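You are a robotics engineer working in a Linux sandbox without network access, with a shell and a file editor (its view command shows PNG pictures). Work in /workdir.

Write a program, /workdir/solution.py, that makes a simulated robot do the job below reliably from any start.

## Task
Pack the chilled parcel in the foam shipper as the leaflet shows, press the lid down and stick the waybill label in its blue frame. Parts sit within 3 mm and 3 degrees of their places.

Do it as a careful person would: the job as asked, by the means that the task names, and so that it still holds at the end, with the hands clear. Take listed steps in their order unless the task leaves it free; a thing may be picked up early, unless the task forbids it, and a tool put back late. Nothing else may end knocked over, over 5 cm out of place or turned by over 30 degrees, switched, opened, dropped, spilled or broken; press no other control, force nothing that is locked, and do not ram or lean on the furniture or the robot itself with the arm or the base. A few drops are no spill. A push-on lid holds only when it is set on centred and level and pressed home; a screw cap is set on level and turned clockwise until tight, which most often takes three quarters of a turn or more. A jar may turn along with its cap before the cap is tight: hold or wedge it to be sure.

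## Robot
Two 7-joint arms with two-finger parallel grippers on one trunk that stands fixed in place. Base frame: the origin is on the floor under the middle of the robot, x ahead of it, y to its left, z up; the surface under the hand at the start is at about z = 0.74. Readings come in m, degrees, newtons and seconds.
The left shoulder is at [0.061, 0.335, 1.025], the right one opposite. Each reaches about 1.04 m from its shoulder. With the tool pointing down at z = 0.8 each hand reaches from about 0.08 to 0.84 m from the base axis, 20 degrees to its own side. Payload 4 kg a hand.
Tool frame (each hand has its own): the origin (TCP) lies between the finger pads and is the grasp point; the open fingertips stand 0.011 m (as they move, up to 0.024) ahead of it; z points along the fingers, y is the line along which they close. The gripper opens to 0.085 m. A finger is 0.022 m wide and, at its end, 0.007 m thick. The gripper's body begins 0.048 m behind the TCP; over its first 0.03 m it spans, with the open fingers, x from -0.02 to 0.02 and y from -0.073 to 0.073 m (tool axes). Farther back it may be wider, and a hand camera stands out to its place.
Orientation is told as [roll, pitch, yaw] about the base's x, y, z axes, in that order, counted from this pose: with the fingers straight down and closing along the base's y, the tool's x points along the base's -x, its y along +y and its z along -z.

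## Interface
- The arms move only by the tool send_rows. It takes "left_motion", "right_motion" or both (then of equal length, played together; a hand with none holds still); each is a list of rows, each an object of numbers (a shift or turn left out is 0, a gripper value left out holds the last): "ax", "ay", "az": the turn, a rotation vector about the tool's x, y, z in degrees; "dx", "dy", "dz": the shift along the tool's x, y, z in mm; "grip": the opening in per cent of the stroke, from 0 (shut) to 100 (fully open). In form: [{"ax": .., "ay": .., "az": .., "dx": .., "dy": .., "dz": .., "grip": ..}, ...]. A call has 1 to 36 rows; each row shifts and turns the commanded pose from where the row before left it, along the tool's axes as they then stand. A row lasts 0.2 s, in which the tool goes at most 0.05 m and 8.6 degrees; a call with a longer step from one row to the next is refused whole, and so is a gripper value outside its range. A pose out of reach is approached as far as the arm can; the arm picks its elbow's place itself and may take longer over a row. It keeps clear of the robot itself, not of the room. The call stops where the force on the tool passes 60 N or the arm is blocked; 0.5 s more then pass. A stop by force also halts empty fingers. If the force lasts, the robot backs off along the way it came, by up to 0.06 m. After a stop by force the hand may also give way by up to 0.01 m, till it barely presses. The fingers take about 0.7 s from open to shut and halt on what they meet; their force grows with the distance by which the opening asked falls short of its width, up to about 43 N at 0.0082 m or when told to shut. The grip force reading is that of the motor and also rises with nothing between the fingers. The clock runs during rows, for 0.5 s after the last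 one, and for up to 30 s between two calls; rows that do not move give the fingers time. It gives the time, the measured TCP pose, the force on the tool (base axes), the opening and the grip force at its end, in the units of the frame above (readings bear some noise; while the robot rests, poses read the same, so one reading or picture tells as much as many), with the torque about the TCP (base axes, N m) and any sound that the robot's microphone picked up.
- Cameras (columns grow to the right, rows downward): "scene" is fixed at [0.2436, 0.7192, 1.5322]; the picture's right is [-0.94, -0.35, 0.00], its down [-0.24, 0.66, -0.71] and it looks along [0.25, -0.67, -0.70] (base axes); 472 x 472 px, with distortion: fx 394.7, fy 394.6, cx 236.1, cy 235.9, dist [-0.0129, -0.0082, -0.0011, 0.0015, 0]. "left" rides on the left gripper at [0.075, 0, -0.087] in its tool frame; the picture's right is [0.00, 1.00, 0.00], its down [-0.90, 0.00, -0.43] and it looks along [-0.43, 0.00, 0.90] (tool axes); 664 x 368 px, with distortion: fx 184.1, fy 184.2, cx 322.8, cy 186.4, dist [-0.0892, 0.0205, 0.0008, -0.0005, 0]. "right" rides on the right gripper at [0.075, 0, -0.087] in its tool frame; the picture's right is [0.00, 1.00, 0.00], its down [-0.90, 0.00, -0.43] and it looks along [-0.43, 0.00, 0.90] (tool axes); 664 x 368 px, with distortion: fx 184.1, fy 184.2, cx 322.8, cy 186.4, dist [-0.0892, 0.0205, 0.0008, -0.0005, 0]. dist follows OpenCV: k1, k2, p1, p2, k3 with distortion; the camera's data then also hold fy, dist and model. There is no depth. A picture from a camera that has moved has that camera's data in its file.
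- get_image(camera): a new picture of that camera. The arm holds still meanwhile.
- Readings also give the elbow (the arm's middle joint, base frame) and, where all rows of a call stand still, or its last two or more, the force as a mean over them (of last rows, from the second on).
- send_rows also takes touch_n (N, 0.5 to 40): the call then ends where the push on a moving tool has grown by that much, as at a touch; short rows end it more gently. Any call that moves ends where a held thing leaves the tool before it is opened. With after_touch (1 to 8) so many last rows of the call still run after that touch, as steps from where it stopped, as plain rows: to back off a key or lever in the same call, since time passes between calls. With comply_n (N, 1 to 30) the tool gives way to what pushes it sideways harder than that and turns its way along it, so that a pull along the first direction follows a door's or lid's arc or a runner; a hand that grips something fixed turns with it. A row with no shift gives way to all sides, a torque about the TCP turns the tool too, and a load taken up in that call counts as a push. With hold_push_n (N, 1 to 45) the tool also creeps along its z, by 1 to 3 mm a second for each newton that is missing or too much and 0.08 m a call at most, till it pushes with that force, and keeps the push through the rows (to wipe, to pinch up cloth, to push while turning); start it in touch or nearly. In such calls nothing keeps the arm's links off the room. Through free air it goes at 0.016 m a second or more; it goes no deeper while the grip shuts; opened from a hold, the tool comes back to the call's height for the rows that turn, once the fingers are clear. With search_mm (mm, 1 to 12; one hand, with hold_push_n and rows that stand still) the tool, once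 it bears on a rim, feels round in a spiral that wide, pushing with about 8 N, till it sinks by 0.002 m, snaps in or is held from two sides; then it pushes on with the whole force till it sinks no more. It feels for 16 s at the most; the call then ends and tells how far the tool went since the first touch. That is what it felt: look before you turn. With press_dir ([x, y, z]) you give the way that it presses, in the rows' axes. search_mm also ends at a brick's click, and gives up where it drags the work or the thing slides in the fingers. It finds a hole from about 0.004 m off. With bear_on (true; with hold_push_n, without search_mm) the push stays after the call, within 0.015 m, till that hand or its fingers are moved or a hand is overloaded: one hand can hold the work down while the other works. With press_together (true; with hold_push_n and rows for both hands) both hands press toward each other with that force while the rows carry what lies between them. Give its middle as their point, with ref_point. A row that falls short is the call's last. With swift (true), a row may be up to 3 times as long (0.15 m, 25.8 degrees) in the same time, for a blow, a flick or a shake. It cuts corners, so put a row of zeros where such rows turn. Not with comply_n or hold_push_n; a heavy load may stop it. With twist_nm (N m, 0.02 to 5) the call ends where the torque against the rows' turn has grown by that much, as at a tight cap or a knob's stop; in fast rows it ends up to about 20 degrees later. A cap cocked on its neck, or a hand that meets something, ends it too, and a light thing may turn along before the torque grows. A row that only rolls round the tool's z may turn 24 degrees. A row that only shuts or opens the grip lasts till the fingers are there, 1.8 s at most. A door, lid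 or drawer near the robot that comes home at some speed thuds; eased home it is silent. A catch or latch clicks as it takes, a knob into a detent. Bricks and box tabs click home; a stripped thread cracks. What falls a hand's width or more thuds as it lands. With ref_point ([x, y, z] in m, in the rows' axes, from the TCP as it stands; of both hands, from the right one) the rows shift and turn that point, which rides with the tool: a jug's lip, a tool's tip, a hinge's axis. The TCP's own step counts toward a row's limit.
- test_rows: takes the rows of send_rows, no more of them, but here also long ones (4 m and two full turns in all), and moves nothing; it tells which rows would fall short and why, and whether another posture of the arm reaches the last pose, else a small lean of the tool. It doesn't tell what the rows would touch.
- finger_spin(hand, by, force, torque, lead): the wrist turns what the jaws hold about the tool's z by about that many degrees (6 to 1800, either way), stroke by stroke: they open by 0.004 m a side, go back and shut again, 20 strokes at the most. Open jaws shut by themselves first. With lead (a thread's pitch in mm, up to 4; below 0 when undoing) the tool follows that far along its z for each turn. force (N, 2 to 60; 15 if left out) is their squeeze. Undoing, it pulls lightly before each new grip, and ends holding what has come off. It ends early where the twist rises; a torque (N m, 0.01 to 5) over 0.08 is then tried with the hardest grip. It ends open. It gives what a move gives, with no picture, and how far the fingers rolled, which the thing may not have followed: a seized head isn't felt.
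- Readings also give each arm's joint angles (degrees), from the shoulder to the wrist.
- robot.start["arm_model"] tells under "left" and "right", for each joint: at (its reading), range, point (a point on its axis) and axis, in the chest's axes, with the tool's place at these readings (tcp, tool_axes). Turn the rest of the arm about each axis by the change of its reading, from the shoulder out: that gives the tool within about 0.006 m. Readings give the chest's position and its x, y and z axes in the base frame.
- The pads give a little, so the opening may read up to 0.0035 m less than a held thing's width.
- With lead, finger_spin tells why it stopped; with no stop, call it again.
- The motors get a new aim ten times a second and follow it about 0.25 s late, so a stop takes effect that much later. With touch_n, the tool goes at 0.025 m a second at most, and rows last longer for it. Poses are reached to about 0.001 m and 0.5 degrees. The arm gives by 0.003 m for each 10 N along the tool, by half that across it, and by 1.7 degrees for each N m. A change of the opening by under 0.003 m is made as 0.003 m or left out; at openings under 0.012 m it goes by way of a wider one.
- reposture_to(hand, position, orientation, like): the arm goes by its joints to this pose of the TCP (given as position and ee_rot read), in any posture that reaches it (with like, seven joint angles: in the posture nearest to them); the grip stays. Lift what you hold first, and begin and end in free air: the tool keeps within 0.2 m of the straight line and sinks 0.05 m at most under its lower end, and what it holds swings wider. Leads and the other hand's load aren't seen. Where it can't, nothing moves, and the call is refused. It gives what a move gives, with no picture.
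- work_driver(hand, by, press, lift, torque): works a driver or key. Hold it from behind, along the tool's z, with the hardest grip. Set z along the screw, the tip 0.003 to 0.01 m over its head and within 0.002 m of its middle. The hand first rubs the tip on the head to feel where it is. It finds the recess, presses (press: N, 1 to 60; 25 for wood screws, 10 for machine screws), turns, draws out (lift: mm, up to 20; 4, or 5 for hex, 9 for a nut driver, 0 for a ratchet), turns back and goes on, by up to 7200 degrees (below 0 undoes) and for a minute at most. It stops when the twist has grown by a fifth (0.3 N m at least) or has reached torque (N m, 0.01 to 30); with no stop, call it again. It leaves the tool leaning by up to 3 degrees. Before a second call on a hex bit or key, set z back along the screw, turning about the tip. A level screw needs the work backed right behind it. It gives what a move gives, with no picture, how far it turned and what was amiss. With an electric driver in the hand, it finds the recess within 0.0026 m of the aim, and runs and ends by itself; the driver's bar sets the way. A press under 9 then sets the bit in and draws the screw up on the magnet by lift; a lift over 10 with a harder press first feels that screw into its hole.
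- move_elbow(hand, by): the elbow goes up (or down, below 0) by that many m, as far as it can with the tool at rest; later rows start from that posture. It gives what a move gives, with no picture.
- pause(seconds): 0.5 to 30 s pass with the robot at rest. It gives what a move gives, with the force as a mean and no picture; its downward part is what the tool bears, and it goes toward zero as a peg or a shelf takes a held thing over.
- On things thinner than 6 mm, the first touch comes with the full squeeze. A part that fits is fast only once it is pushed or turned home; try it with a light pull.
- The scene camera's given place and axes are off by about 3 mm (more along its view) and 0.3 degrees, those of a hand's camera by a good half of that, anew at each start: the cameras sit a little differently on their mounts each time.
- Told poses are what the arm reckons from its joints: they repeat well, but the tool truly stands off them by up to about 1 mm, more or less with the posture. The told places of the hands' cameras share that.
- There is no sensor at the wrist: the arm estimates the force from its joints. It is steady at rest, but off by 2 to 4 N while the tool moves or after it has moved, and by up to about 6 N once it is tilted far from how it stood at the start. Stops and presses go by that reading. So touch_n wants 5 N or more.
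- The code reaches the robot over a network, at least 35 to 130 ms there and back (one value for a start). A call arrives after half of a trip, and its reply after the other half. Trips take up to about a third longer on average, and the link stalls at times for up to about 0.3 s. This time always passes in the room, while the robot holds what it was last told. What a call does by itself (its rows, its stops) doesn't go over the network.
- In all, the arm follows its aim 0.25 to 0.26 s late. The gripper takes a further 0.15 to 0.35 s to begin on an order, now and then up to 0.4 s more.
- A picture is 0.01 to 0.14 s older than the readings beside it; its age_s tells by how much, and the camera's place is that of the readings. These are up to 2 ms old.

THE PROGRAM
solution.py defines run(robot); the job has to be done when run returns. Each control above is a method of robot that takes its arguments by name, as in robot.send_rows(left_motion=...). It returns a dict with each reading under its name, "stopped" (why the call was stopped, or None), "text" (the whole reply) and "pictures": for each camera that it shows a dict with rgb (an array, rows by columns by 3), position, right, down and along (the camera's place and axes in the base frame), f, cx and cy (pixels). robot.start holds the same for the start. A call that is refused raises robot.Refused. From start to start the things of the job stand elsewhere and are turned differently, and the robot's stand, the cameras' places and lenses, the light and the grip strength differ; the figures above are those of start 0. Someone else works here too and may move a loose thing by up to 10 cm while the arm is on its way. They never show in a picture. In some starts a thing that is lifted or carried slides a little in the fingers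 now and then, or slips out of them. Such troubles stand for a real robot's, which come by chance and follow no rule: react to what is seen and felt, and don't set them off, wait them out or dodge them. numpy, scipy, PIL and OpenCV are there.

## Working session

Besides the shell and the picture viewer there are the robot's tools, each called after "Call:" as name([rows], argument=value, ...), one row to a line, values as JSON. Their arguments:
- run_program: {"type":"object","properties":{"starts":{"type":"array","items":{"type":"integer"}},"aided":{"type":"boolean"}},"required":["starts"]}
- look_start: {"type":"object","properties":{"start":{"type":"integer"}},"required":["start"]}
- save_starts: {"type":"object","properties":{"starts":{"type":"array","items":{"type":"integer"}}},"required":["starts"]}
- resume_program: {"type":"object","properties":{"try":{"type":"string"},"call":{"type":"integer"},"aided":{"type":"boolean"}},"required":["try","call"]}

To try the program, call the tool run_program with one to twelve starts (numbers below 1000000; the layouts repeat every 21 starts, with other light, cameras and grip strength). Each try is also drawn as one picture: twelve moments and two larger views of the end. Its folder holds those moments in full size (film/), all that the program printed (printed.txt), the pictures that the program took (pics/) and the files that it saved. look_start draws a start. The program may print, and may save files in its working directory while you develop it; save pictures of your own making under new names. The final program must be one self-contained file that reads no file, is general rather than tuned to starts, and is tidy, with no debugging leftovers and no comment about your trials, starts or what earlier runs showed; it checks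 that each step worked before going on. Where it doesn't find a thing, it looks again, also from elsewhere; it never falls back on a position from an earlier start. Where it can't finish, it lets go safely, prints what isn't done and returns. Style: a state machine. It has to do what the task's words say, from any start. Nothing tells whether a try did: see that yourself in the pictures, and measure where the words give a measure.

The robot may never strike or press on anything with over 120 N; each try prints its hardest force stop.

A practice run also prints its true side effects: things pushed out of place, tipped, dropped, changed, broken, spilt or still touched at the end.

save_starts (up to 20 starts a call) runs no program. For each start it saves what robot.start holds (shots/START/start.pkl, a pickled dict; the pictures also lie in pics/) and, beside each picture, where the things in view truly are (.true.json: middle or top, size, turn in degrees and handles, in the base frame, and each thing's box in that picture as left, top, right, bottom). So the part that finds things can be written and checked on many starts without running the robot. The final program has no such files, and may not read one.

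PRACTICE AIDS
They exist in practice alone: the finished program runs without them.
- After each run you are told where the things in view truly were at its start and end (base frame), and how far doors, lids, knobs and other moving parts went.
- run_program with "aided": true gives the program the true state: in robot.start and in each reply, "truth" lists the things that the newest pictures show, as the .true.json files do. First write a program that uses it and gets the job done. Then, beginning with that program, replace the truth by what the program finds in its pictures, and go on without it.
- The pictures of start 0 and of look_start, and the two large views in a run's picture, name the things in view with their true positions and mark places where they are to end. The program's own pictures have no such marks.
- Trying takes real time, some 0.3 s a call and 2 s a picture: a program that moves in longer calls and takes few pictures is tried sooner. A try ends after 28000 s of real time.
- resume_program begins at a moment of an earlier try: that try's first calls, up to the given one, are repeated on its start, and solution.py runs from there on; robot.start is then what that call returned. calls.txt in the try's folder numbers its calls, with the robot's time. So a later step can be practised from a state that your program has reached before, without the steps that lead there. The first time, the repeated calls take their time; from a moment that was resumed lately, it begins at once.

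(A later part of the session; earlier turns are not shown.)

```bash
cd /workdir; cat src/p70_job.py
```

```text
# ---------------------------------------------------------------- the job

MOST_STEPS, MOST_SETBACKS, MOST_SURVEYS, MOST_DRAGS = 500, 20, 5, 8
# A part that doesn't go in is tried a little aside, in the shipper's axes.
NUDGES = 0.0015 * np.array([(0, 0, 0), (0, 0, 0), (1, 0, 0), (-1, 0, 0), (0, 1, 0), (0, -1, 0)])


class Job:
    """A state machine: each state is a method that does one step, checks it and gives the next state.
    A step that fails, or whose pictures give nothing to reckon with, leads to the state `recover`."""

    def __init__(self, robot):
        self.link, self.room = Link(robot), Room()
        self.arms = [Arm(self.link, hand) for hand in HANDS]
        self.views, self.pressed = {}, set()
        self.plan = self.print = self.sought = None
        self.setbacks = self.surveys = self.drags = 0

    def run(self):
        state, steps = self.survey, 0
        while state:
            try:
                state = state()
            except (Setback, ValueError) as setback:
                print(f"{state.__name__}: {setback}")
                state = self.recover
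                self.setbacks += 1
            steps += 1
            if state and (steps > MOST_STEPS or self.setbacks > MOST_SETBACKS):
                return self.finish()

    def free_arms(self):
        return [arm for arm in self.arms if not arm.load]

    def use(self, arm):
        """Makes this arm the working one, and puts the other out of the way."""
        self.arms.sort(key=lambda other: other is not arm)
        self.arms[1].retire(self.room)
        return arm

    def look_round(self, spot, again=False):
        """Three views of a spot from above, with a free arm."""
        arm, poses = easiest_views(self.room, self.free_arms(), spot, again)
        self.use(arm)
        views = []
        for pose in poses:
            arm.travel(pose, self.room)
            views.append(arm.look())
        return views

    def review(self, spot, again=False):
        """Looks round a spot where something fell, and notes if that has shifted the shipper or the lid."""
        room, views = self.room, self.look_round(spot, again)
        for lid in room.loose(LID):
            locate(room, lid, views)
        if not sight_shipper(room, views) and apart(room.one(SHIPPER).pose, Pose(spot)) < 0.2:
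            with contextlib.suppress(Setback):
                self.find_shipper()
        return views

    def look_down(self, spot, spin=0):
        """A close view of a spot from above, with a free arm."""
        arm = self.use(self.free_arms()[0])
        axes = hand_axes(bearing(arm.aim.R[:, 0]) + spin)
        arm.travel(arm.within_reach(Pose(spot - 0.03 * axes[:, 0], axes).at_height(spot[2] + 0.15)), self.room)
        return arm.look()

    def find_shipper(self):
        """Looks for the open shipper round its last place."""
        last = self.room.one(SHIPPER).pose
        views = self.look_round(last.p)
        if not sight_shipper(self.room, views, [pose for pose, _ in SHIPPER.spot(views, around(last, 0.16), 4)]):
            raise Setback("the shipper isn't in sight")

    # ---- taking stock

    def survey(self):
        """Each arm looks over its half of the bench, each time from a little elsewhere."""
        shift = np.array([(0, 0), (-0.09, 0.07), (0.04, -0.07)][self.surveys % 3])
        self.surveys += 1
        for arm in sorted(self.free_arms(), key=lambda arm: -abs(arm.pose.p[1])):
            if arm in self.views:
                continue
            self.use(arm)
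            out, views = arm.kinematics.outward, []
            for x, y, side in ((0.56, 0.42, -90), (0.56, 0.18, -90), (0.58, 0.04, 0)):
                pose = Pose((x + shift[0], out * (y + shift[1]), 1.03), hand_axes(out * side))
                arm.travel(arm.within_reach(pose), self.room)
                views.append(arm.look())
            if not arm.calibrated:
                self.calibrate(arm, views)
            self.views[arm] = views
        return self.take_stock

    def calibrate(self, arm, views):
        """Takes the camera's colour cast from the table, and its mount error from close looks at the shipper."""
        gain = (TABLE_COLOUR / np.median(np.vstack([view.table_colours() for view in views]), 0)).astype(np.float32)
        arm.gain = arm.gain * gain
        for view in views:
            view.rgb *= gain
        pose = spot_shipper(views)
        if not pose:
            raise Setback("the shipper isn't in sight")
        for side, height in ((-60, 0.92), (10, 0.90), (100, 0.88)):
            axes = hand_axes(-arm.kinematics.outward * side)
            arm.travel(arm.within_reach(Pose(pose.p - 0.025 * axes[:, 0], axes).at_height(height)), self.room)
            views.append(arm.look())
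        mount, pose = calibrate(views, SHIPPER.shape, pose, arm.mount)
        fits = [Fit(SHIPPER.shape, pose, [view], ON_LEVEL / 100, reaches=(2,)) for view in views]
        if any(fit.seen > 100 and fit.share < 0.5 for fit in fits) or not all(fit.good() for fit in fits[-3:]):
            raise Setback("the shipper's pictures don't agree")
        arm.mount, arm.calibrated = mount, True
        self.room.things = [Thing(SHIPPER, pose)]

    def take_stock(self):
        """Notes all things that aren't packed yet."""
        room, views, self.views = self.room, sum(self.views.values(), []), {}
        if not room.one(RACK):
            rack = find_rack(views)
            if not rack:
                raise Setback("the divider rack isn't in sight")
            room.furnish(rack, find_leaflet(rack, views))
        held = [arm.held for arm in self.arms]
        room.things = [thing for thing in room.things if thing.place or thing.kind in (SHIPPER, RACK) or thing in held]
        rack = room.one(RACK).pose
        room.things += [Thing(kind, fit.pose) for kind, fit in racked(rack, views)]
        area = (*BENCH[:2], rack.p[1] - 0.52, rack.p[1] + 0.58)
        for kind in (LID, LABEL, CHILLI, HONEY, BRICK):
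            fits = [fit for fit in kind.find(views, area, STOCK[kind] + 1) if not room.in_shipper(fit.pose)]
            room.things += [Thing(kind, fit.pose) for fit in fits[:STOCK[kind] - len(room.all(kind))]]
        for label in room.loose(LABEL):
            room.dispenser = label.pose = label.pose if label.pose.R[0, 0] > 0 else label.pose @ Pose.flat(0, 0, 0, 180)
        for kind, look in LOOKS.items():
            pose = len(room.all(kind)) < STOCK[kind] and look.find(views, room, area)
            if pose:
                self.sought = Thing(kind, pose, fallen=True)
                room.things.append(self.sought)
                return self.seek
        return self.choose

    def look_again(self):
        return self.survey if self.surveys < MOST_SURVEYS else self.finish

    def choose(self):
        """Picks the next step of the leaflet."""
        room, self.plan = self.room, None
        if not all(map(room.at, PACKING)):
            return self.plan_move
        if LID not in self.pressed:
            return self.press_lid
        if room.at(LABEL_PLACE):
            return self.inspect_label if LABEL in self.pressed else self.press_label
        self.plan = next((arm.load for arm in self.arms if arm.load), None)
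        if self.plan:
            return self.post_watcher
        return self.sight_label if room.one(LABEL) else self.look_again

    # ---- packing

    def plan_move(self):
        room, shipper, arms = self.room, self.room.one(SHIPPER).pose, self.free_arms()
        place = next(place for place in PACKING if not room.at(place))
        loose = sorted(room.loose(place.kind), key=lambda thing: apart(thing.pose, shipper))
        target = shipper @ place.pose
        fallen, standing = ([thing for thing in loose if thing.fallen == case] for case in (True, False))
        plans = itertools.chain((rescue_plan(room, arms, thing, target, place) for thing in fallen),
                                (best_plan(room, arms, thing, GRASPS[thing.kind], target, place) for thing in standing),
                                (staging_plan(room, arms, thing, target) for thing in standing))
        self.plan = next(filter(None, plans), None)
        if self.plan:
            return self.approach
        self.sought = next(iter(fallen), None)
        return self.drag if fallen and self.drags < MOST_DRAGS else self.look_again

    def drag(self):
        """Slides a fallen part that can't be taken up out into the open, with the fingertips on it or behind it."""
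        self.drags += 1
        plan = drag_plan(self.room, self.free_arms(), self.sought)
        if not plan:
            return self.look_again
        arm, pad, shift = plan
        self.sought.note_try(pad)
        self.use(arm).travel(pad.raised(0.03), self.room, opening=0)
        arm.line(pad.raised(-0.015), 0.003, touch_n=6)
        arm.follow(between(arm.aim, arm.aim.moved(shift), 0.005), hold_push_n=7, press_dir=(-pad.R[2]).tolist())
        arm.lift(0.05)
        self.sought.pose = self.sought.pose.moved(shift)
        return self.seek

    def approach(self):
        plan, arm = self.plan, self.use(self.plan.arm)
        planned = plan.thing.pose
        arm.travel(arm.within_reach(plan.before(0.018)), self.room, plan.grasp.opening)
        if plan.thing.fallen:
            return self.take
        if not locate(self.room, plan.thing, [arm.look()]):
            raise Setback(f"the {plan.thing.kind.name} isn't where it was")
        if apart(planned, plan.thing.pose) > 0.008 or planned.angle_to(plan.thing.pose) > 8:
            return self.choose
        return self.take

    def take(self):
        plan, arm = self.plan, self.plan.arm
        pick = plan.pick()
        plan.thing.note_try(pick)
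        arm.go(plan.before(0.005))
        came = arm.line(pick, 0.005, touch_n=10)
        if not (arm.is_at(pick, 0.005, 3) if plan.thing.fallen else came):
            raise Setback("the fingers met something")
        if not plan.thing.fallen:
            arm.settle(pick)
        arm.grip(0)
        if plan.thing.kind is LID:
            arm.follow([arm.aim])
        if not plan.is_held():
            arm.grip(plan.grasp.opening)
            raise Setback(f"the fingers missed the {plan.thing.kind.name}")
        arm.load = plan
        if not plan.grasp.tipped.tilt:
            plan.note_hold(arm.pose)
        way_out = UP if plan.thing.fallen else (plan.thing.pose @ plan.grasp.tipped).R[:, 2]
        arm.line(arm.aim.moved(0.02 * way_out), 0.007)
        return self.carry

    def hand_over(self):
        """Passes the part to the other hand, which takes it as it has to go in."""
        giving, taking, room = self.plan, self.plan.sequel, self.room
        giver, taker = giving.arm, taking.arm
        giver.travel(giving.put(room), room)
        giving.check_hold()
        hold = giver.pose @ giving.in_hand @ taking.grasp.tool
        taker.travel(hold @ Pose(-0.09 * UP), room, taking.grasp.opening)
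        taker.go(hold @ Pose(-0.05 * UP), 0.02)
        if taker.line(hold, 0.005, touch_n=8):
            taker.grip(0)
        if not taking.is_held():
            taker.grip(taking.grasp.opening)
            taker.back_off(0.09)
            raise Setback(f"the other hand missed the {giving.thing.kind.name}")
        self.plan = taker.load = taking
        giver.let_go()
        giver.back_off(0.08)
        return self.carry

    def carry(self):
        """Brings the thing over the shipper, and looks at both."""
        plan, arm, room = self.plan, self.use(self.plan.arm), self.room
        kind = plan.thing.kind
        plan.check_hold()
        if plan.sequel:
            return self.hand_over
        if plan.unsure:
            return self.show_divider
        above = plan.put(room).raised(room.highest(plan.thing) + HEADROOM - plan.target(room).p[2])
        if kind is LID:
            above = above.moved(0.14 * above.R[:, 1] * np.sign(above.R[:, 1] @ (plan.pick().p - above.p) or 1))
        arm.travel(arm.within_reach(above), room)
        plan.check_hold()
        if not plan.place.packed:
            return self.set_down
        view = arm.look()
        if kind not in DIVIDERS:
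            plan.note_slide(view, plan.held_kind().shape)
        view.hide(arm.pose.at(plan.outline()))
        if not sight_shipper(room, [view]) and plan.searches < 2:
            return self.seek_shipper
        return self.set_lid if plan.place is LID_PLACE else self.insert

    def seek_shipper(self):
        """The free hand looks for the shipper, as the one that carries doesn't see it."""
        self.plan.searches += 1
        self.find_shipper()
        return self.carry

    def line_up(self, entry):
        """Brings the held thing over its place and down to the entry. Gives by how much the aim must lead."""
        arm = self.plan.arm
        if apart(arm.aim, entry) > 0.004 or arm.aim.angle_to(entry) > 2:
            arm.go(arm.within_reach(entry.at_height(max(arm.aim.p[2], entry.p[2] + 0.015))))
        if not arm.line(entry, 0.005, touch_n=8):
            raise Setback(f"the {self.plan.thing.kind.name} met something above its place")
        return arm.settle(entry).p - entry.p

    def insert(self):
        """Lowers the thing till it touches, which must be where it stands on the floor."""
        plan, arm, room = self.plan, self.plan.arm, self.room
        axes = room.one(SHIPPER).pose.R
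        put, bias = plan.put(room).moved(axes @ NUDGES[plan.tries % len(NUDGES)]), axes @ plan.place.bias
        rim = LIP - FLOOR
        put = put.moved(self.line_up(put.moved(bias).raised(rim + 0.005)))
        corners = [arm.aim, put.moved(bias).raised(rim - 0.006), put.raised(rim - 0.012), put.raised(0.006)]
        path = [pose for a, b in zip(corners, corners[1:]) for pose in between(a, b, 0.004)]
        arm.follow(path + between(corners[-1], put.raised(-0.01), 0.002), touch_n=8)
        if not plan.is_held() or abs(arm.pose.p[2] - plan.put(room).p[2]) > 0.005:
            raise Setback(f"the {plan.thing.kind.name} doesn't go in")
        return self.let_go

    def set_down(self):
        """Lowers the thing onto its spot outside the shipper till it touches."""
        plan = self.plan
        put = plan.put(self.room)
        put = put.moved(self.line_up(put.raised(0.025)))
        plan.arm.line(put.raised(-0.012), 0.002, touch_n=8)
        plan.check_hold()
        return self.let_go

    def set_lid(self):
        """A squeezed lid is too narrow for the shipper: it is set on the bottles' caps and sinks as it is let go."""
        plan, arm = self.plan, self.plan.arm
        put, end = plan.put(self.room), plan.target(self.room).R[:, 0] * np.sign(plan.grasp.tool.p[0])
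        put = put.moved(-0.0007 * end)
        put = put.moved(self.line_up(put.raised(CAPS - LEDGE + 0.008)))
        arm.line(put.raised(CAPS - LEDGE + 0.001 if plan.held_kind() is SQUEEZED_LID else 0.0), 0.003, touch_n=8)
        return self.let_go

    def let_go(self):
        plan, arm, room = self.plan, self.plan.arm, self.room
        plan.thing.pose, plan.thing.place = plan.target(room), plan.place if plan.place.packed else None
        plan.thing.fallen = False
        arm.let_go()
        clear = arm.aim.raised(plan.grasp.depth + 0.008)
        above = arm.within_reach(clear.at_height(room.highest() + 0.06))
        arm.follow(between(arm.aim, clear, 0.012) + between(clear, above, 0.03))
        arm.grip(FULL_OPENING)
        if not plan.place.packed:
            return self.choose
        return self.inspect_lid if plan.place is LID_PLACE else self.inspect

    def inspect(self):
        """Checks that the part stands in its place; in doubt, from other sides."""
        thing, left_at, view = self.plan.thing, self.plan.thing.pose, self.plan.arm.look()
        if sight_shipper(self.room, [view]) and stands_packed(thing, view):
            return self.choose
        self.find_shipper()
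        if any(stands_packed(thing, self.look_down(thing.pose.p, spin)) for spin in (0, -90)):
            return self.choose
        thing.pose, thing.place = left_at, None
        raise Setback(f"the {thing.kind.name} isn't in its place")

    # ---- the lid

    def inspect_lid(self):
        """Checks that the lid lies level and flush on the shipper. If not, it counts as loose where it lies."""
        room, lid, self.plan = self.room, self.room.one(LID), None
        fit = Fit(LID.shape, lid.pose, [self.look_down(lid.pose.p)], ANYHOW, reaches=(8, 4, 2, 2))
        pose = fit.pose if fit.good(0.7) else find_lid(self.look_round(lid.pose.p), lid.pose)
        if pose and np.abs(pose.at(slab(SHIPPER_HALF, 0, 0))[:, 2] - TABLE - LEDGE).max() < 0.004:
            flush = Pose.flat(*pose.p[:2], TABLE, pose.yaw)
            room.move(room.one(SHIPPER), flush)
            room.move(lid, flush.raised(LEDGE))
            lid.place = LID_PLACE
            return self.choose
        lid.place = None
        self.pressed.discard(LID)
        if pose:
            room.move(lid, pose)
        else:
            room.things.remove(lid)
        raise Setback("the lid isn't seated")

    def press(self, spots, forces):
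        arm, pads = easiest_press(self.room, self.free_arms(), spots)
        if not arm:
            raise Setback("the lid can't be reached")
        self.use(arm).press(pads, forces, self.room)

    def press_lid(self):
        self.press(self.room.one(LID).pose.at([(x, 0, LID_TOP) for x in (0, 0.06, -0.06)]), (35, 18, 18))
        self.pressed.add(LID)
        return self.inspect_lid

    # ---- the label

    def sight_label(self):
        """Finds the label on its feeder and learns its print."""
        room, label = self.room, self.room.one(LABEL)
        arm = self.use(min(self.arms, key=lambda arm: np.linalg.norm(arm.kinematics.shoulder - label.pose.p)))
        arm.travel(arm.within_reach(label.pose @ Pose((-0.09, 0, 0.06), hand_axes(0, 30))), room)
        view, last = arm.look(), label.pose
        if not locate(room, label, [view]):
            room.things.remove(label)
            raise Setback("the label isn't on its feeder")
        room.dispenser = label.pose
        if apart(label.pose, last) > 0.015:
            return self.sight_label
        self.print, self.plan = Print(view, label.pose), label_plan(room, self.arms)
        if not self.plan:
            raise Setback("the label can't be reached")
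        return self.pinch_label

    def pinch_label(self):
        """Takes the label by the end that stands out from the feeder."""
        plan, arm, room = self.plan, self.use(self.plan.arm), self.room
        pinch = plan.pick()
        before = pinch.moved(-0.03 * plan.thing.pose.R[:, 0])
        arm.travel(before, room, LABEL_OPENING)
        came = arm.line(pinch, 0.006, touch_n=10)
        if came:
            arm.settle(pinch)
            arm.grip(0)
        if not came or arm.width > 0.008:
            arm.grip(LABEL_OPENING)
            arm.line(before, 0.006)
            raise Setback("the fingers met the feeder")
        arm.line(pinch.raised(0.03), 0.005)
        arm.line(arm.within_reach(before.raised(0.19)), 0.015)
        if shows_paper(arm.look(), plan.thing.pose):
            raise Setback("the label stayed on its feeder")
        arm.load = plan
        return self.post_watcher

    def post_watcher(self):
        """The free hand takes up a post from which it sees the frame, and checks that the lid is where it was."""
        plan, room, watcher = self.plan, self.room, self.free_arms()[0]
        for post in lookouts(room, watcher, plan)[2 * plan.tries:][:10]:
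            path = watcher.way(post, room)
            if path and watcher.follow(path, FULL_OPENING):
                break
        else:
            raise Setback("there is no post from which to watch the label")
        if not sight_frame(watcher.look(), plan.frame(room)):
            raise Setback("the lid isn't where it was")
        return self.lay_label

    def steer_label(self, rise, looks):
        """Slides the label on its far edge till the watcher sees it in line with the frame. Tells whether it is."""
        plan, arm, room, watcher = self.plan, self.plan.arm, self.room, self.free_arms()[0]
        for _ in range(looks):
            view = watcher.look()
            view.hide_hand(arm.pose, arm.width)
            off = self.print.match(view, plan.frame(room), rise)
            if not off or is_within(off, 0.001, 1):
                return bool(off)
            plan.shift = off.inv() @ plan.shift
            arm.line(plan.laying(room, rise), 0.003)
        return False

    def lay_label(self):
        """Sets the hanging label down on its far edge, where the glue doesn't take yet, and steers it into place."""
        plan, arm, room = self.plan, self.plan.arm, self.room
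        arc = plan.arc(room, plan.hanging, STEEP)
        arm.travel(arc[0].raised(0.03), room)
        if not arm.follow(between(arm.aim, arc[0], 0.01) + arc[1:]) or not self.steer_label(STEEP, 6):
            plan.shift = Pose()
            raise Setback("the label isn't seen in line with its frame")
        return self.stick_label

    def stick_label(self):
        """Lays the label out, till the glue of its far panel takes."""
        plan, arm, room = self.plan, self.plan.arm, self.room
        arm.follow(plan.arc(room, STEEP, SHALLOW))
        self.steer_label(SHALLOW, 4)
        arm.follow(plan.arc(room, SHALLOW, LAID))
        return self.free_finger

    def free_finger(self):
        """Lets the label's middle down with the fingers open, and draws the lower one from under its end."""
        plan, arm, frame = self.plan, self.plan.arm, self.plan.frame(self.room)
        arm.grip(plan.release)
        sunk, drawn = arm.aim.moved(frame.R @ plan.sink()), arm.aim.moved(-0.022 * frame.R[:, 0])
        arm.line(sunk, 0.0015)
        arm.line(drawn, 0.0015)
        arm.back_off(0.02, 0.005)
        arm.lift(0.06)
        arm.grip(0)
        if arm.width > LABEL_FELT:
            raise Setback("the label still clings to the finger")
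        arm.load, plan.thing.pose, plan.thing.place = None, frame, LABEL_PLACE
        return self.choose

    def press_label(self):
        spots = [(x, y, 0) for x in (0.026, 0.052, 0, -0.026, -0.052) for y in (0, 0.034, -0.034)]
        self.press(self.room.one(LABEL).pose.at(spots), itertools.repeat(12))
        self.pressed.add(LABEL)
        return self.inspect_lid

    def inspect_label(self):
        """Checks that the label lies in its frame. One that is stuck amiss can only be told of."""
        label = self.room.one(LABEL)
        off = self.print.match(self.look_down(self.room.one(LID).pose.p), label.pose)
        if not off or not is_within(off, 0.003, 3):
            label.place = None
        return self.finish

    # ---- when a step has failed

    def recover(self):
        """Takes the hands up, and goes on with what is still held or looks for what isn't."""
        plan, room = self.plan, self.room
        for arm in self.arms:
            arm.line(arm.within_reach(arm.aloft(arm.aim, room)), 0.012)
        if not all(arm.calibrated for arm in self.arms) or not room.one(RACK):
            return self.survey
        if plan:
            plan.tries += 1
        if room.at(LID_PLACE):
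            return self.inspect_lid
        if not plan or plan.thing.place:
            return self.choose
        self.sought = plan.thing
        return self.retry if plan.arm.load else self.seek

    def retry(self):
        plan, thing = self.plan, self.plan.thing
        if not plan.is_held():
            below = plan.arm.pose @ plan.in_hand
            if plan.place.packed and apart(below, plan.target(self.room)) < 0.01:
                return self.let_go
            plan.arm.load = None
            if apart(below, thing.pose) > 0.01:
                thing.pose = Pose.flat(*below.p[:2], TABLE, below.yaw)
            return self.seek
        if plan.tries > len(NUDGES):
            plan.turn_back(self.room)
        return self.show_divider if thing.kind in DIVIDERS and plan.tries % 3 == 1 and not plan.sequel else self.carry

    def show_divider(self):
        """Shows the held divider to the other hand's camera, as its own sees it only edge on."""
        plan, arm, room, watcher = self.plan, self.use(self.plan.arm), self.room, self.free_arms()[0]
        options = []
        for x, side, quarter in itertools.product((0.48, 0.55, 0.62), (60, 75, 90, 105), (90, -90)):
            spot, side = np.array([x, 0, 0.89]), -side * watcher.kinematics.outward
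            shown = Pose.flat(*spot, side + quarter) @ plan.in_hand.inv()
            post = Pose(spot - 0.17 * heading(side) + 0.04 * UP, hand_axes(side, 60))
            cost = effort(room, arm, shown, 0.0, plan.thing) + effort(room, watcher, post, FULL_OPENING, None)
            options.append((cost, shown, post))
        _, shown, post = min(options, key=first)
        arm.travel(shown, room)
        plan.check_hold()
        watcher.travel(post, room)
        view = watcher.look()
        align_on_finger(view, arm.pose, arm.width)
        view.hide_hand(arm.pose, arm.width)
        plan.note_slide(view, plan.thing.kind.outline)
        plan.unsure = False
        return self.carry

    def seek(self):
        """Looks for a thing that was moved or has fallen."""
        room, thing, self.plan = self.room, self.sought, None
        if thing.kind is LID:
            return self.inspect_lid
        views = self.review(thing.middle())
        if thing.kind not in DIVIDERS and not thing.fallen and locate(room, thing, views, 0.2):
            return self.choose
        look = LOOKS[thing.kind]
        likely = look.find(views, room, around(thing.pose, 0.2), thing, glimpse=True) or thing.pose
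        pose = look.find(views + self.review(likely.at(look.middle), again=True), room, around(likely, 0.16), thing)
        if not pose:
            room.things.remove(thing)
            return self.look_again
        thing.pose, thing.fallen = pose, thing.kind in DIVIDERS or pose.tilt > 1 or pose.p[2] > TABLE + 0.001
        return self.inspect_divider if room.in_shipper(pose) and room.at(PACKING[0]) else self.choose

    def inspect_divider(self):
        """Checks that a part that fell into the shipper hasn't toppled the long divider while that stood alone."""
        room, divider = self.room, self.room.at(PACKING[0])
        views = (self.look_down(divider.pose.p, spin).without([self.sought.corners()]) for spin in (0, -90))
        if room.at(PACKING[1]) or any(stands_packed(divider, view) for view in views):
            return self.choose
        divider.place, self.sought = None, divider
        return self.seek

    def finish(self):
        """Puts back what is still held, takes the hands away and tells what isn't done."""
        room = self.room
        for arm in self.arms:
            with contextlib.suppress(Setback, ValueError):
                if arm.load:
                    back = arm.load.turn_back(room)
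                    arm.travel(back.raised(0.04), room)
                    arm.line(back, 0.004, touch_n=8)
                    arm.let_go()
                arm.retire(room)
        missing = collections.Counter(place.kind for place in PACKING + [LABEL_PLACE] if not room.at(place))
        undone = [f"{kind.name} not in place ({count} of {STOCK[kind]})" for kind, count in missing.items()]
        undone += [f"{kind.name} not pressed down" for kind in (LID, LABEL) if kind not in self.pressed]
        print("Not done: " + "; ".join(undone) if undone else "The parcel is packed, shut and labelled.")


def run(robot):
    Job(robot).run()
```

```bash
cd /workdir; cat src/p60_plan.py src/p68_find.py
```

```text
# ---------------------------------------------------------------- grasps and places

class Place:
    """Where a part belongs, in the shipper's axes; it passes the rim shifted by `bias`.
    A place that isn't `packed` is a spot elsewhere, in the base's axes."""

    def __init__(self, kind, pose, bias=(0, 0, 0), packed=True):
        self.kind, self.pose, self.bias, self.packed = kind, pose, np.array(bias, float), packed


PACKING = ([Place(LONG_DIVIDER, Pose.flat(0, 0, FLOOR, 0))]
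           + [Place(SHORT_DIVIDER, Pose.flat(0.030 * a, 0, FLOOR, 90)) for a in SIDES]
           + [Place(HONEY, Pose.flat(0, 0.0302 * b, FLOOR, 0)) for b in SIDES]
           + [Place(CHILLI, Pose.flat(0.0602 * a, 0.0302 * b, FLOOR, 0)) for a in SIDES for b in SIDES]
           + [Place(BRICK, Pose.flat(0.1075 * a, 0.030 * b, FLOOR, 90), (-0.002 * a, -0.0005 * b, 0))
              for a in SIDES for b in SIDES]
           + [Place(LID, Pose.flat(0, 0, LEDGE, 0))])
LID_PLACE = PACKING[-1]
LABEL_PLACE = Place(LABEL, Pose.flat(0, 0, LEDGE + LID_TOP, 0))


class Grasp:
    """A way to hold a thing across its `width`: `tool` is the hand's pose in the thing's axes, once the fingers have
    `tipped` it square to the pads. They come over it by `depth` at their `opening`, and let go to `release`."""

    def __init__(self, tool, width, opening, release, depth, cost, tipped):
        self.tool, self.width, self.opening, self.release = tool, width, opening, release
        self.depth, self.cost, self.tipped = depth, cost, tipped

    def on(self, thing):
        """The hand's pose as it takes the thing."""
        return thing.pose @ self.tipped @ self.tool


def top_grasp(kind, width, opening, release, low, side, pitch, x=0.0, lean=0.0, cost=0.0, pivot=0.0):
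    """The pads meet the thing at `x` along it and reach from the height `low` up to its top; `side` and `pitch`
    turn the hand in the thing's axes; the fingers may tip the thing by `lean` about the height `pivot`."""
    axes, swing, depth = hand_axes(side, pitch), np.radians(pitch), kind.height - low
    back = depth / 2 * np.cos(swing)
    contact = np.array([x, 0, low + back * np.cos(swing) + 0.011 * abs(np.sin(swing))])
    cost += abs(pitch) / 12 + (pitch / 30) ** 2 + (pitch < 0) + abs(lean) / 3
    return Grasp(Pose(contact - (tip_ahead(width) - back) * axes[:, 2], axes), width, opening, release, depth, cost,
                 Pose(pivot * UP, turn((1, 0, 0), lean)) @ Pose(-pivot * UP))


def divider_grasps(kind, offsets):
    return [top_grasp(kind, 0.003, 0.020, 0.014, low, side, pitch, x, lean, cost)
            for low, cost in ((0.014, 0), (0.022, 8)) for side in (0, 180) for x in offsets
            for pitch in (0, 12, 24, 33, 42, -12, -24) for lean in (0, 3, -3, 6, -6, 9, -9)]


def bottle_grasps(kind):
    return [top_grasp(kind, 0.035, 0.055, 0.047, 0.059, side, pitch) for side in range(0, 360, 30)
            for pitch in (0, 12, 24, 36, -15, -30)]


PITCHES = (0, 10, 20, 30, 40, -10, -20, -30)
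GRASPS = {
    LONG_DIVIDER: divider_grasps(LONG_DIVIDER, (0.0,)),
    SHORT_DIVIDER: divider_grasps(SHORT_DIVIDER, (-0.030, -0.021, 0.021, 0.030)),
    CHILLI: bottle_grasps(CHILLI),
    HONEY: bottle_grasps(HONEY),
    BRICK: [top_grasp(BRICK, 0.019, opening, 0.026, 0.0495, side, pitch, x, cost=cost)
            for side in (0, 180) for pitch in PITCHES
            for opening, x, cost in ((0.036, 0, 0), (0.031, -0.015, 6), (0.031, 0.015, 6))],
    LID: [top_grasp(LID, 0.041, FULL_OPENING, FULL_OPENING, LID_TOP + 0.001, side, pitch, x) for side in (0, 180)
          for x in (-HANDLE_AT, HANDLE_AT) for pitch in PITCHES],
}
# Grasps that only serve to set a thing down nearer by.
SPARE_GRASPS = {
    BRICK: [top_grasp(BRICK, 0.055, 0.075, 0.07, 0.04, side, pitch) for side in (90, 270) for pitch in PITCHES]
    + [top_grasp(BRICK, 0.019, 0.036, 0.03, 0.0495, side, pitch, x, lean, pivot=0.059)
       for side in (0, 180) for pitch in (0, 20, 35) for x in (0, -0.015, 0.015) for lean in (-20, 20)],
}


class Plan:
    """One part's move: the arm and grasp that take it, and its place, turned by `spin`.
    A plan with a `sequel` ends where the other hand takes the part over. The hold on a fallen divider is `unsure`."""

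    def __init__(self, arm, thing, grasp, place, spin, cost):
        self.arm, self.thing, self.grasp, self.place, self.spin, self.cost = arm, thing, grasp, place, spin, cost
        self.in_hand, self.release, self.tries, self.searches = grasp.tool.inv(), grasp.release, 0, 0
        self.sequel, self.unsure = None, thing.fallen and thing.kind in DIVIDERS

    def pick(self):
        return self.grasp.on(self.thing)

    def before(self, room_to_spare):
        """The hand's pose before it comes over the thing."""
        pick = self.pick()
        return pick.moved((-pick.R[:, 2] if self.thing.fallen else UP) * (self.grasp.depth + room_to_spare))

    def note_hold(self, tool):
        """Notes where the thing sits in fingers that have shut on it at this pose: they square it to the pads."""
        self.in_hand.p[[0, 2]] = tool.local(self.thing.pose.p)[[0, 2]]

    def note_slide(self, view, shape):
        """Notes how the thing sits in the fingers if this view shows that it has slid."""
        tool = self.arm.pose
        held, (x, y, _) = tool @ self.in_hand, tool.R.T
        free = freedoms(("shift", x, 0.002), ("shift", y, 0.001), ("shift", UP, 0.008), ("turn", y, 6))
        free[-1, :3] = np.cross(free[-1, 3:], held.p - tool.p)
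        for ways in (free,) if self.unsure else (free[:-1], free):
            fit = max((Fit(shape, held.raised(-sunk), [view], ways, reaches=(6, 4, 2, 2))
                       for sunk in (0, 0.008, 0.016, 0.024, -0.008)), key=lambda fit: round(fit.share, 1))
            if fit.good(0.55 if self.unsure else 0.7):
                if self.unsure or fit.pose.angle_to(held) > 3:
                    self.in_hand = tool.inv() @ fit.pose.moved(y * (y @ (held.p - fit.pose.p)))
                elif abs(fit.pose.p[2] - held.p[2]) > 0.0025:
                    self.in_hand = tool.inv() @ held.at_height(fit.pose.p[2])
                return

    def turn_back(self, room):
        """Makes the spot from which the thing was taken its place; or, if it had fallen, a free one nearby.
        Gives the hand's pose there."""
        spots = (spot for spot in (free_spots(room, self.thing) if self.thing.fallen else ())
                 if np.isfinite(effort(room, self.arm, spot @ self.in_hand.inv(), self.release, self.thing)))
        self.place, self.spin, self.sequel = Place(self.thing.kind, next(spots, self.thing.pose), packed=False), 0, None
        return self.put(room)

    def held_kind(self):
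        return SQUEEZED_LID if self.thing.kind is LID and self.arm.width < 0.06 else self.thing.kind

    def is_held(self):
        if self.thing.kind is LID:
            return 0.03 < self.arm.width < 0.075
        return max(-0.005, -0.5 * self.grasp.width) < self.arm.width - self.grasp.width < 0.003

    def check_hold(self):
        if not self.is_held():
            raise Setback(f"the {self.thing.kind.name} has slipped out")

    def outline(self):
        """Points round the held thing, in tool axes."""
        return self.in_hand.at(self.held_kind().corners)

    def target(self, room):
        frame = room.one(SHIPPER).pose if self.place.packed else Pose()
        return frame @ self.place.pose @ Pose.flat(0, 0, 0, self.spin)

    def put(self, room):
        return self.target(room) @ self.in_hand.inv()


def effort(room, arm, tool, opening, thing, least_gap=0.001):
    """How awkward it is for the hand to come down to a pose: infinite if it is out of reach or blocked."""
    cost = arm.kinematics.posture(tool, 0.727)[1] + (min(0, arm.kinematics.outward * tool.p[1] + 0.08) / 0.08) ** 2
    if np.isfinite(cost):
        cost += arm.kinematics.posture(tool.raised(0.04), 0.733)[1]
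    if np.isfinite(cost):
        gaps = room.gaps(tool.at(hand_points(opening)), thing, heed=0.015)
        cost += np.inf if gaps.min() < least_gap else 4 * ((1 - np.minimum(gaps, 0.015) / 0.015) ** 2).sum()
    return cost


def pick_effort(room, arm, thing, grasp):
    """The effort of taking a thing in a grasp, which grows with each try of the like.
    To take a fallen one, the fingers may brush its surroundings."""
    tool = grasp.on(thing)
    return 10 * thing.tries(tool) + effort(room, arm, tool, grasp.opening, thing, -0.001 if thing.fallen else 0.001)


def best_put(room, arm, thing, grasp, target, place):
    """The plan that sets a thing in this grasp down at the target pose with the least effort."""
    cost, spin = min((effort(room, arm, target @ Pose.flat(0, 0, 0, spin) @ grasp.tool, grasp.release, thing), spin)
                     for spin in range(0, 360, thing.kind.period or 30))
    return Plan(arm, thing, grasp, place, spin, grasp.cost + cost)


def best_plan(room, arms, thing, grasps, target, place):
    """The easiest way to take a thing to the target pose, or None."""
    best, least = None, np.inf
    for arm, grasp in itertools.product(arms, sorted(grasps, key=lambda grasp: grasp.cost)):
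        cost = 1.5 * arms.index(arm)
        if cost + grasp.cost < least:
            cost += pick_effort(room, arm, thing, grasp)
        if cost + grasp.cost < least:
            plan = best_put(room, arm, thing, grasp, target, place)
            if cost + plan.cost < least:
                best, least = plan, cost + plan.cost
    return best


def free_spots(room, thing):
    """Poses on the table at which a thing would stand free, the nearest first."""
    spots = [Pose.flat(x, y, TABLE, yaw) for x in np.arange(0.34, 0.7, 0.04) for y in np.arange(-0.44, 0.45, 0.04)
             for yaw in (0, 45, 90, 135)[:4 if thing.kind.period else 1]]
    return (spot for spot in sorted(spots, key=lambda spot: apart(spot, thing.pose))
            if room.gaps(spot.at(thing.kind.corners), thing)[1:].min() > 0.035)


def staging_plan(room, arms, thing, target):
    """A way to set a thing down on a free spot from which it can be packed, or None."""
    kind = thing.kind
    for spot in itertools.islice(free_spots(room, thing), 40):
        place = Place(kind, spot, packed=False)
        plan = best_plan(room, arms, thing, GRASPS[kind] + SPARE_GRASPS.get(kind, []), spot, place)
        if plan and best_plan(room, arms, Thing(kind, spot), GRASPS[kind], target, place):
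            return plan
    return None


def viewpoint(room, arm, spot, offset, side):
    """The hand's pose at which its camera, about at this offset from a spot, sees it clear of the fingers."""
    eye = spot + offset
    for _ in range(2):
        axes = hand_axes(side, 8 + np.degrees(np.arctan2((spot - eye) @ heading(side), (eye - spot)[2])))
        pose = arm.within_reach(arm.aloft(Pose(eye - axes @ CAMERA_AT, axes), room))
        eye = pose.at(CAMERA_AT)
    return pose


def easiest_views(room, arms, spot, again):
    """The arm, and three poses of it, from which its camera sees a spot best; from other sides if it looks `again`."""
    eyes = 0.24 * np.array([(-0.3, -0.55, 1), (0.35, 0, 1), (-0.3, 0.55, 1)]) * ((-0.8, 0.7, 0.9) if again else 1)
    options = []
    for arm, side in itertools.product(arms, range(0, 360, 30)):
        offsets = eyes @ turn(UP, side).T
        poses = [viewpoint(room, arm, spot, offset, side) for offset in offsets]
        cost = sum(effort(room, arm, pose, FULL_OPENING, None) / 3 + 30 * np.linalg.norm(pose.at(CAMERA_AT) - eye)
                   for pose, eye in zip(poses, spot + offsets))
        options.append((cost + 2 * arms.index(arm) + arm.aim.angle_to(poses[0]) / 60, arm, poses))
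    _, arm, poses = min(options, key=first)
    return arm, poses[::-1] if apart(arm.aim, poses[-1]) < apart(arm.aim, poses[0]) else poses


def easiest_press(room, arms, spots):
    """The arm, and its poses, that press best on these spots of the lid."""
    best, least = (None, None), np.inf
    for pitch, arm, side in itertools.product((0, 10, 20, 32), arms, range(0, 360, 30)):
        pads = [fingertips(spot, hand_axes(room.one(LID).pose.yaw + side, pitch)) for spot in spots]
        cost = pitch / 2 + arms.index(arm) + arm.aim.angle_to(pads[0]) / 90 + (side % 90 > 0)
        if cost < least:
            cost += np.mean([effort(room, arm, pad.raised(0.02), 0.0, None) for pad in pads])
        if cost < least:
            best, least = (arm, pads), cost
    return best


# ---------------------------------------------------------------- finding things

STOCK = {LID: 1, LABEL: 1, CHILLI: 4, HONEY: 2, BRICK: 4, LONG_DIVIDER: 1, SHORT_DIVIDER: 2}
DIVIDERS = (LONG_DIVIDER, SHORT_DIVIDER)
BENCH = (0.22, 0.96, -0.68, 0.60)
CROWDED = 0.35                          # the share of its edges that a part still shows among its like


def around(pose, radius):
    return pose.p[0] - radius, pose.p[0] + radius, pose.p[1] - radius, pose.p[1] + radius


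def racked(rack, views):
    """Fits of the dividers that stand in a rack at this pose."""
    fits = [(kind, Fit(kind.shape, rack @ Pose((0, slot, RACK_TOP)), views, reaches=(4, 2, 2)))
            for kind, slot in zip((LONG_DIVIDER, SHORT_DIVIDER, SHORT_DIVIDER), RACK_SLOTS)]
    return [(kind, fit) for kind, fit in fits if fit.good(0.3)]


def find_rack(views):
    """The pose of the divider rack, or None."""
    poses = [Fit(RACK.shape, pose, views, reaches=(8, 4, 2, 2)).pose
             for pose, score in RACK.spot(views, BENCH, 4) if score > 0.55]
    poses = [pose if pose.R[0, 1] < 0 else pose @ Pose.flat(0, 0, 0, 180) for pose in poses]
    return max(poses, key=lambda pose: sum(fit.share for _, fit in racked(pose, views)), default=None)


def find_leaflet(rack, views):
    """The pose of the leaflet, which leans somewhere behind the rack: roughly by its colour, then by its edges.
    In doubt it is the nearer one, which leaves the hands less room."""
    xs = np.arange(-0.4, 0.5, 0.005)
    points = (rack @ LEAFLET_FACE).at([[(x, y, 0) for y in np.linspace(0.035, 0.115, 5)] for x in xs])
    votes = sum(view.sample(view.clear * (view.plane("is cream") - 0.4), view.project(points)) for view in views)
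    x = xs[np.argmax(np.convolve(votes.sum(1), np.ones(85), "same"))]
    guesses = [rack @ Pose((x, y, 0)) @ LEAFLET_FACE for y in (0.012, 0.002, -0.008, -0.018)]
    fit = max((Fit(lambda eye: [LEAFLET_EDGES], guess, views, reaches=(8, 5, 3, 2)) for guess in guesses),
              key=lambda fit: fit.share + 5 * rack.local(fit.pose.p)[1])
    return fit.pose if fit.good(0.3) else guesses[0]


def spot_shipper(views):
    """The rough pose of the open shipper, which the lid resembles, or None."""
    lids = [fit.pose for fit in LID.find(views, BENCH) if fit.good(0.5)]
    spots = [pose for pose, score in SHIPPER.spot(views, BENCH, 3)
             if score > 0.35 and not any(apart(pose, lid) < 0.08 for lid in lids)]
    return spots[0] if spots else None


def sight_shipper(room, views, guesses=()):
    """Notes where these views show the shipper, or its lid once that is on: about where it was, or near
    one of the guesses. Tells whether they show it."""
    shipper, lid = room.one(SHIPPER), room.at(LID_PLACE)
    top, fits = lid or shipper, []
    for guess in [top.pose] + [top.likeliest(guess) for guess in guesses]:
        contents = [guess.at(top.pose.local(thing.corners())) for thing in room.things if thing.place and not lid]
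        fits.append(Fit(top.kind.shape, guess, [view.without(contents) for view in views], reaches=(7, 4, 2, 2)))
    fit = max(fits, key=lambda fit: fit.share * fit.good())
    if fit.good(0.72):
        room.move(shipper, Pose.flat(*fit.pose.p[:2], TABLE, fit.pose.yaw))
    return fit.good(0.72)


def find_lid(views, last):
    """The pose of the lid, which may lie tilted on other things, near its last pose; or None."""
    guesses = [last] + [pose for base in (0, 0.03, LEDGE, 0.075)
                        for pose, _ in LID.spot(views, around(last, 0.16), 1, TABLE + base)]
    fits = [Fit(LID.shape, pose @ Pose(R=turn((1, 0, 0), lean)), views, 2 * ANYHOW, reaches=(14, 10, 7, 4, 2, 2))
            for pose in guesses for lean in (0, 12, -12)]
    fit = max(fits, key=lambda fit: fit.share * fit.good())
    return fit.pose if fit.good(0.6) else None


def locate(room, thing, views, radius=0.14):
    """Notes where these views show a loose thing and its like nearby. Tells whether they show the thing."""
    kind = thing.kind
    if kind in DIVIDERS or room.in_shipper(thing.pose):
        fit = Fit(kind.top_shape, thing.pose, views, reaches=(6, 3, 2))
        if fit.good(CROWDED):
            room.move(thing, fit.pose)
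        if fit.good(CROWDED) or kind in DIVIDERS:
            return fit.good(CROWDED)
    loose = room.loose(kind)
    fits = [fit for fit in kind.find(views, around(thing.pose, radius), len(loose) + 1, [thing.pose])
            if fit.good() and not room.in_shipper(fit.pose)]
    for other, fit in sorted(itertools.product(loose, fits), key=lambda pair: apart(pair[0].pose, pair[1].pose)):
        if other in loose and fit in fits and apart(other.pose, fit.pose) < (1.5 * radius if other is thing else 0.02):
            room.move(other, fit.pose)
            loose.remove(other)
            fits.remove(fit)
    return thing not in loose


def stands_packed(thing, view):
    """Tells whether this view shows a packed part in its place."""
    fit = Fit(thing.kind.top_shape, thing.pose, [view], reaches=(6, 3, 2))
    return fit.good(0.72 if thing.kind in DIVIDERS else CROWDED) and apart(fit.pose, thing.pose) < 0.004


def align_on_finger(view, tool, opening):
    """Corrects a view's camera by where it shows the other hand's finger against the divider that this holds."""
    finger = np.vstack(finger_sections(opening)[:2]) * [1, np.sign(tool.local(view.camera.p)[1]), 1]
    sideways = freedoms(("shift", tool.R[:, 0], 0.003))
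    fit = Fit(lambda eye: [silhouette("blue", [finger], eye, 0.002)], tool, [view], sideways)
    if fit.good(0.35):
        view.camera = view.camera.moved(tool.p - fit.pose.p)
```

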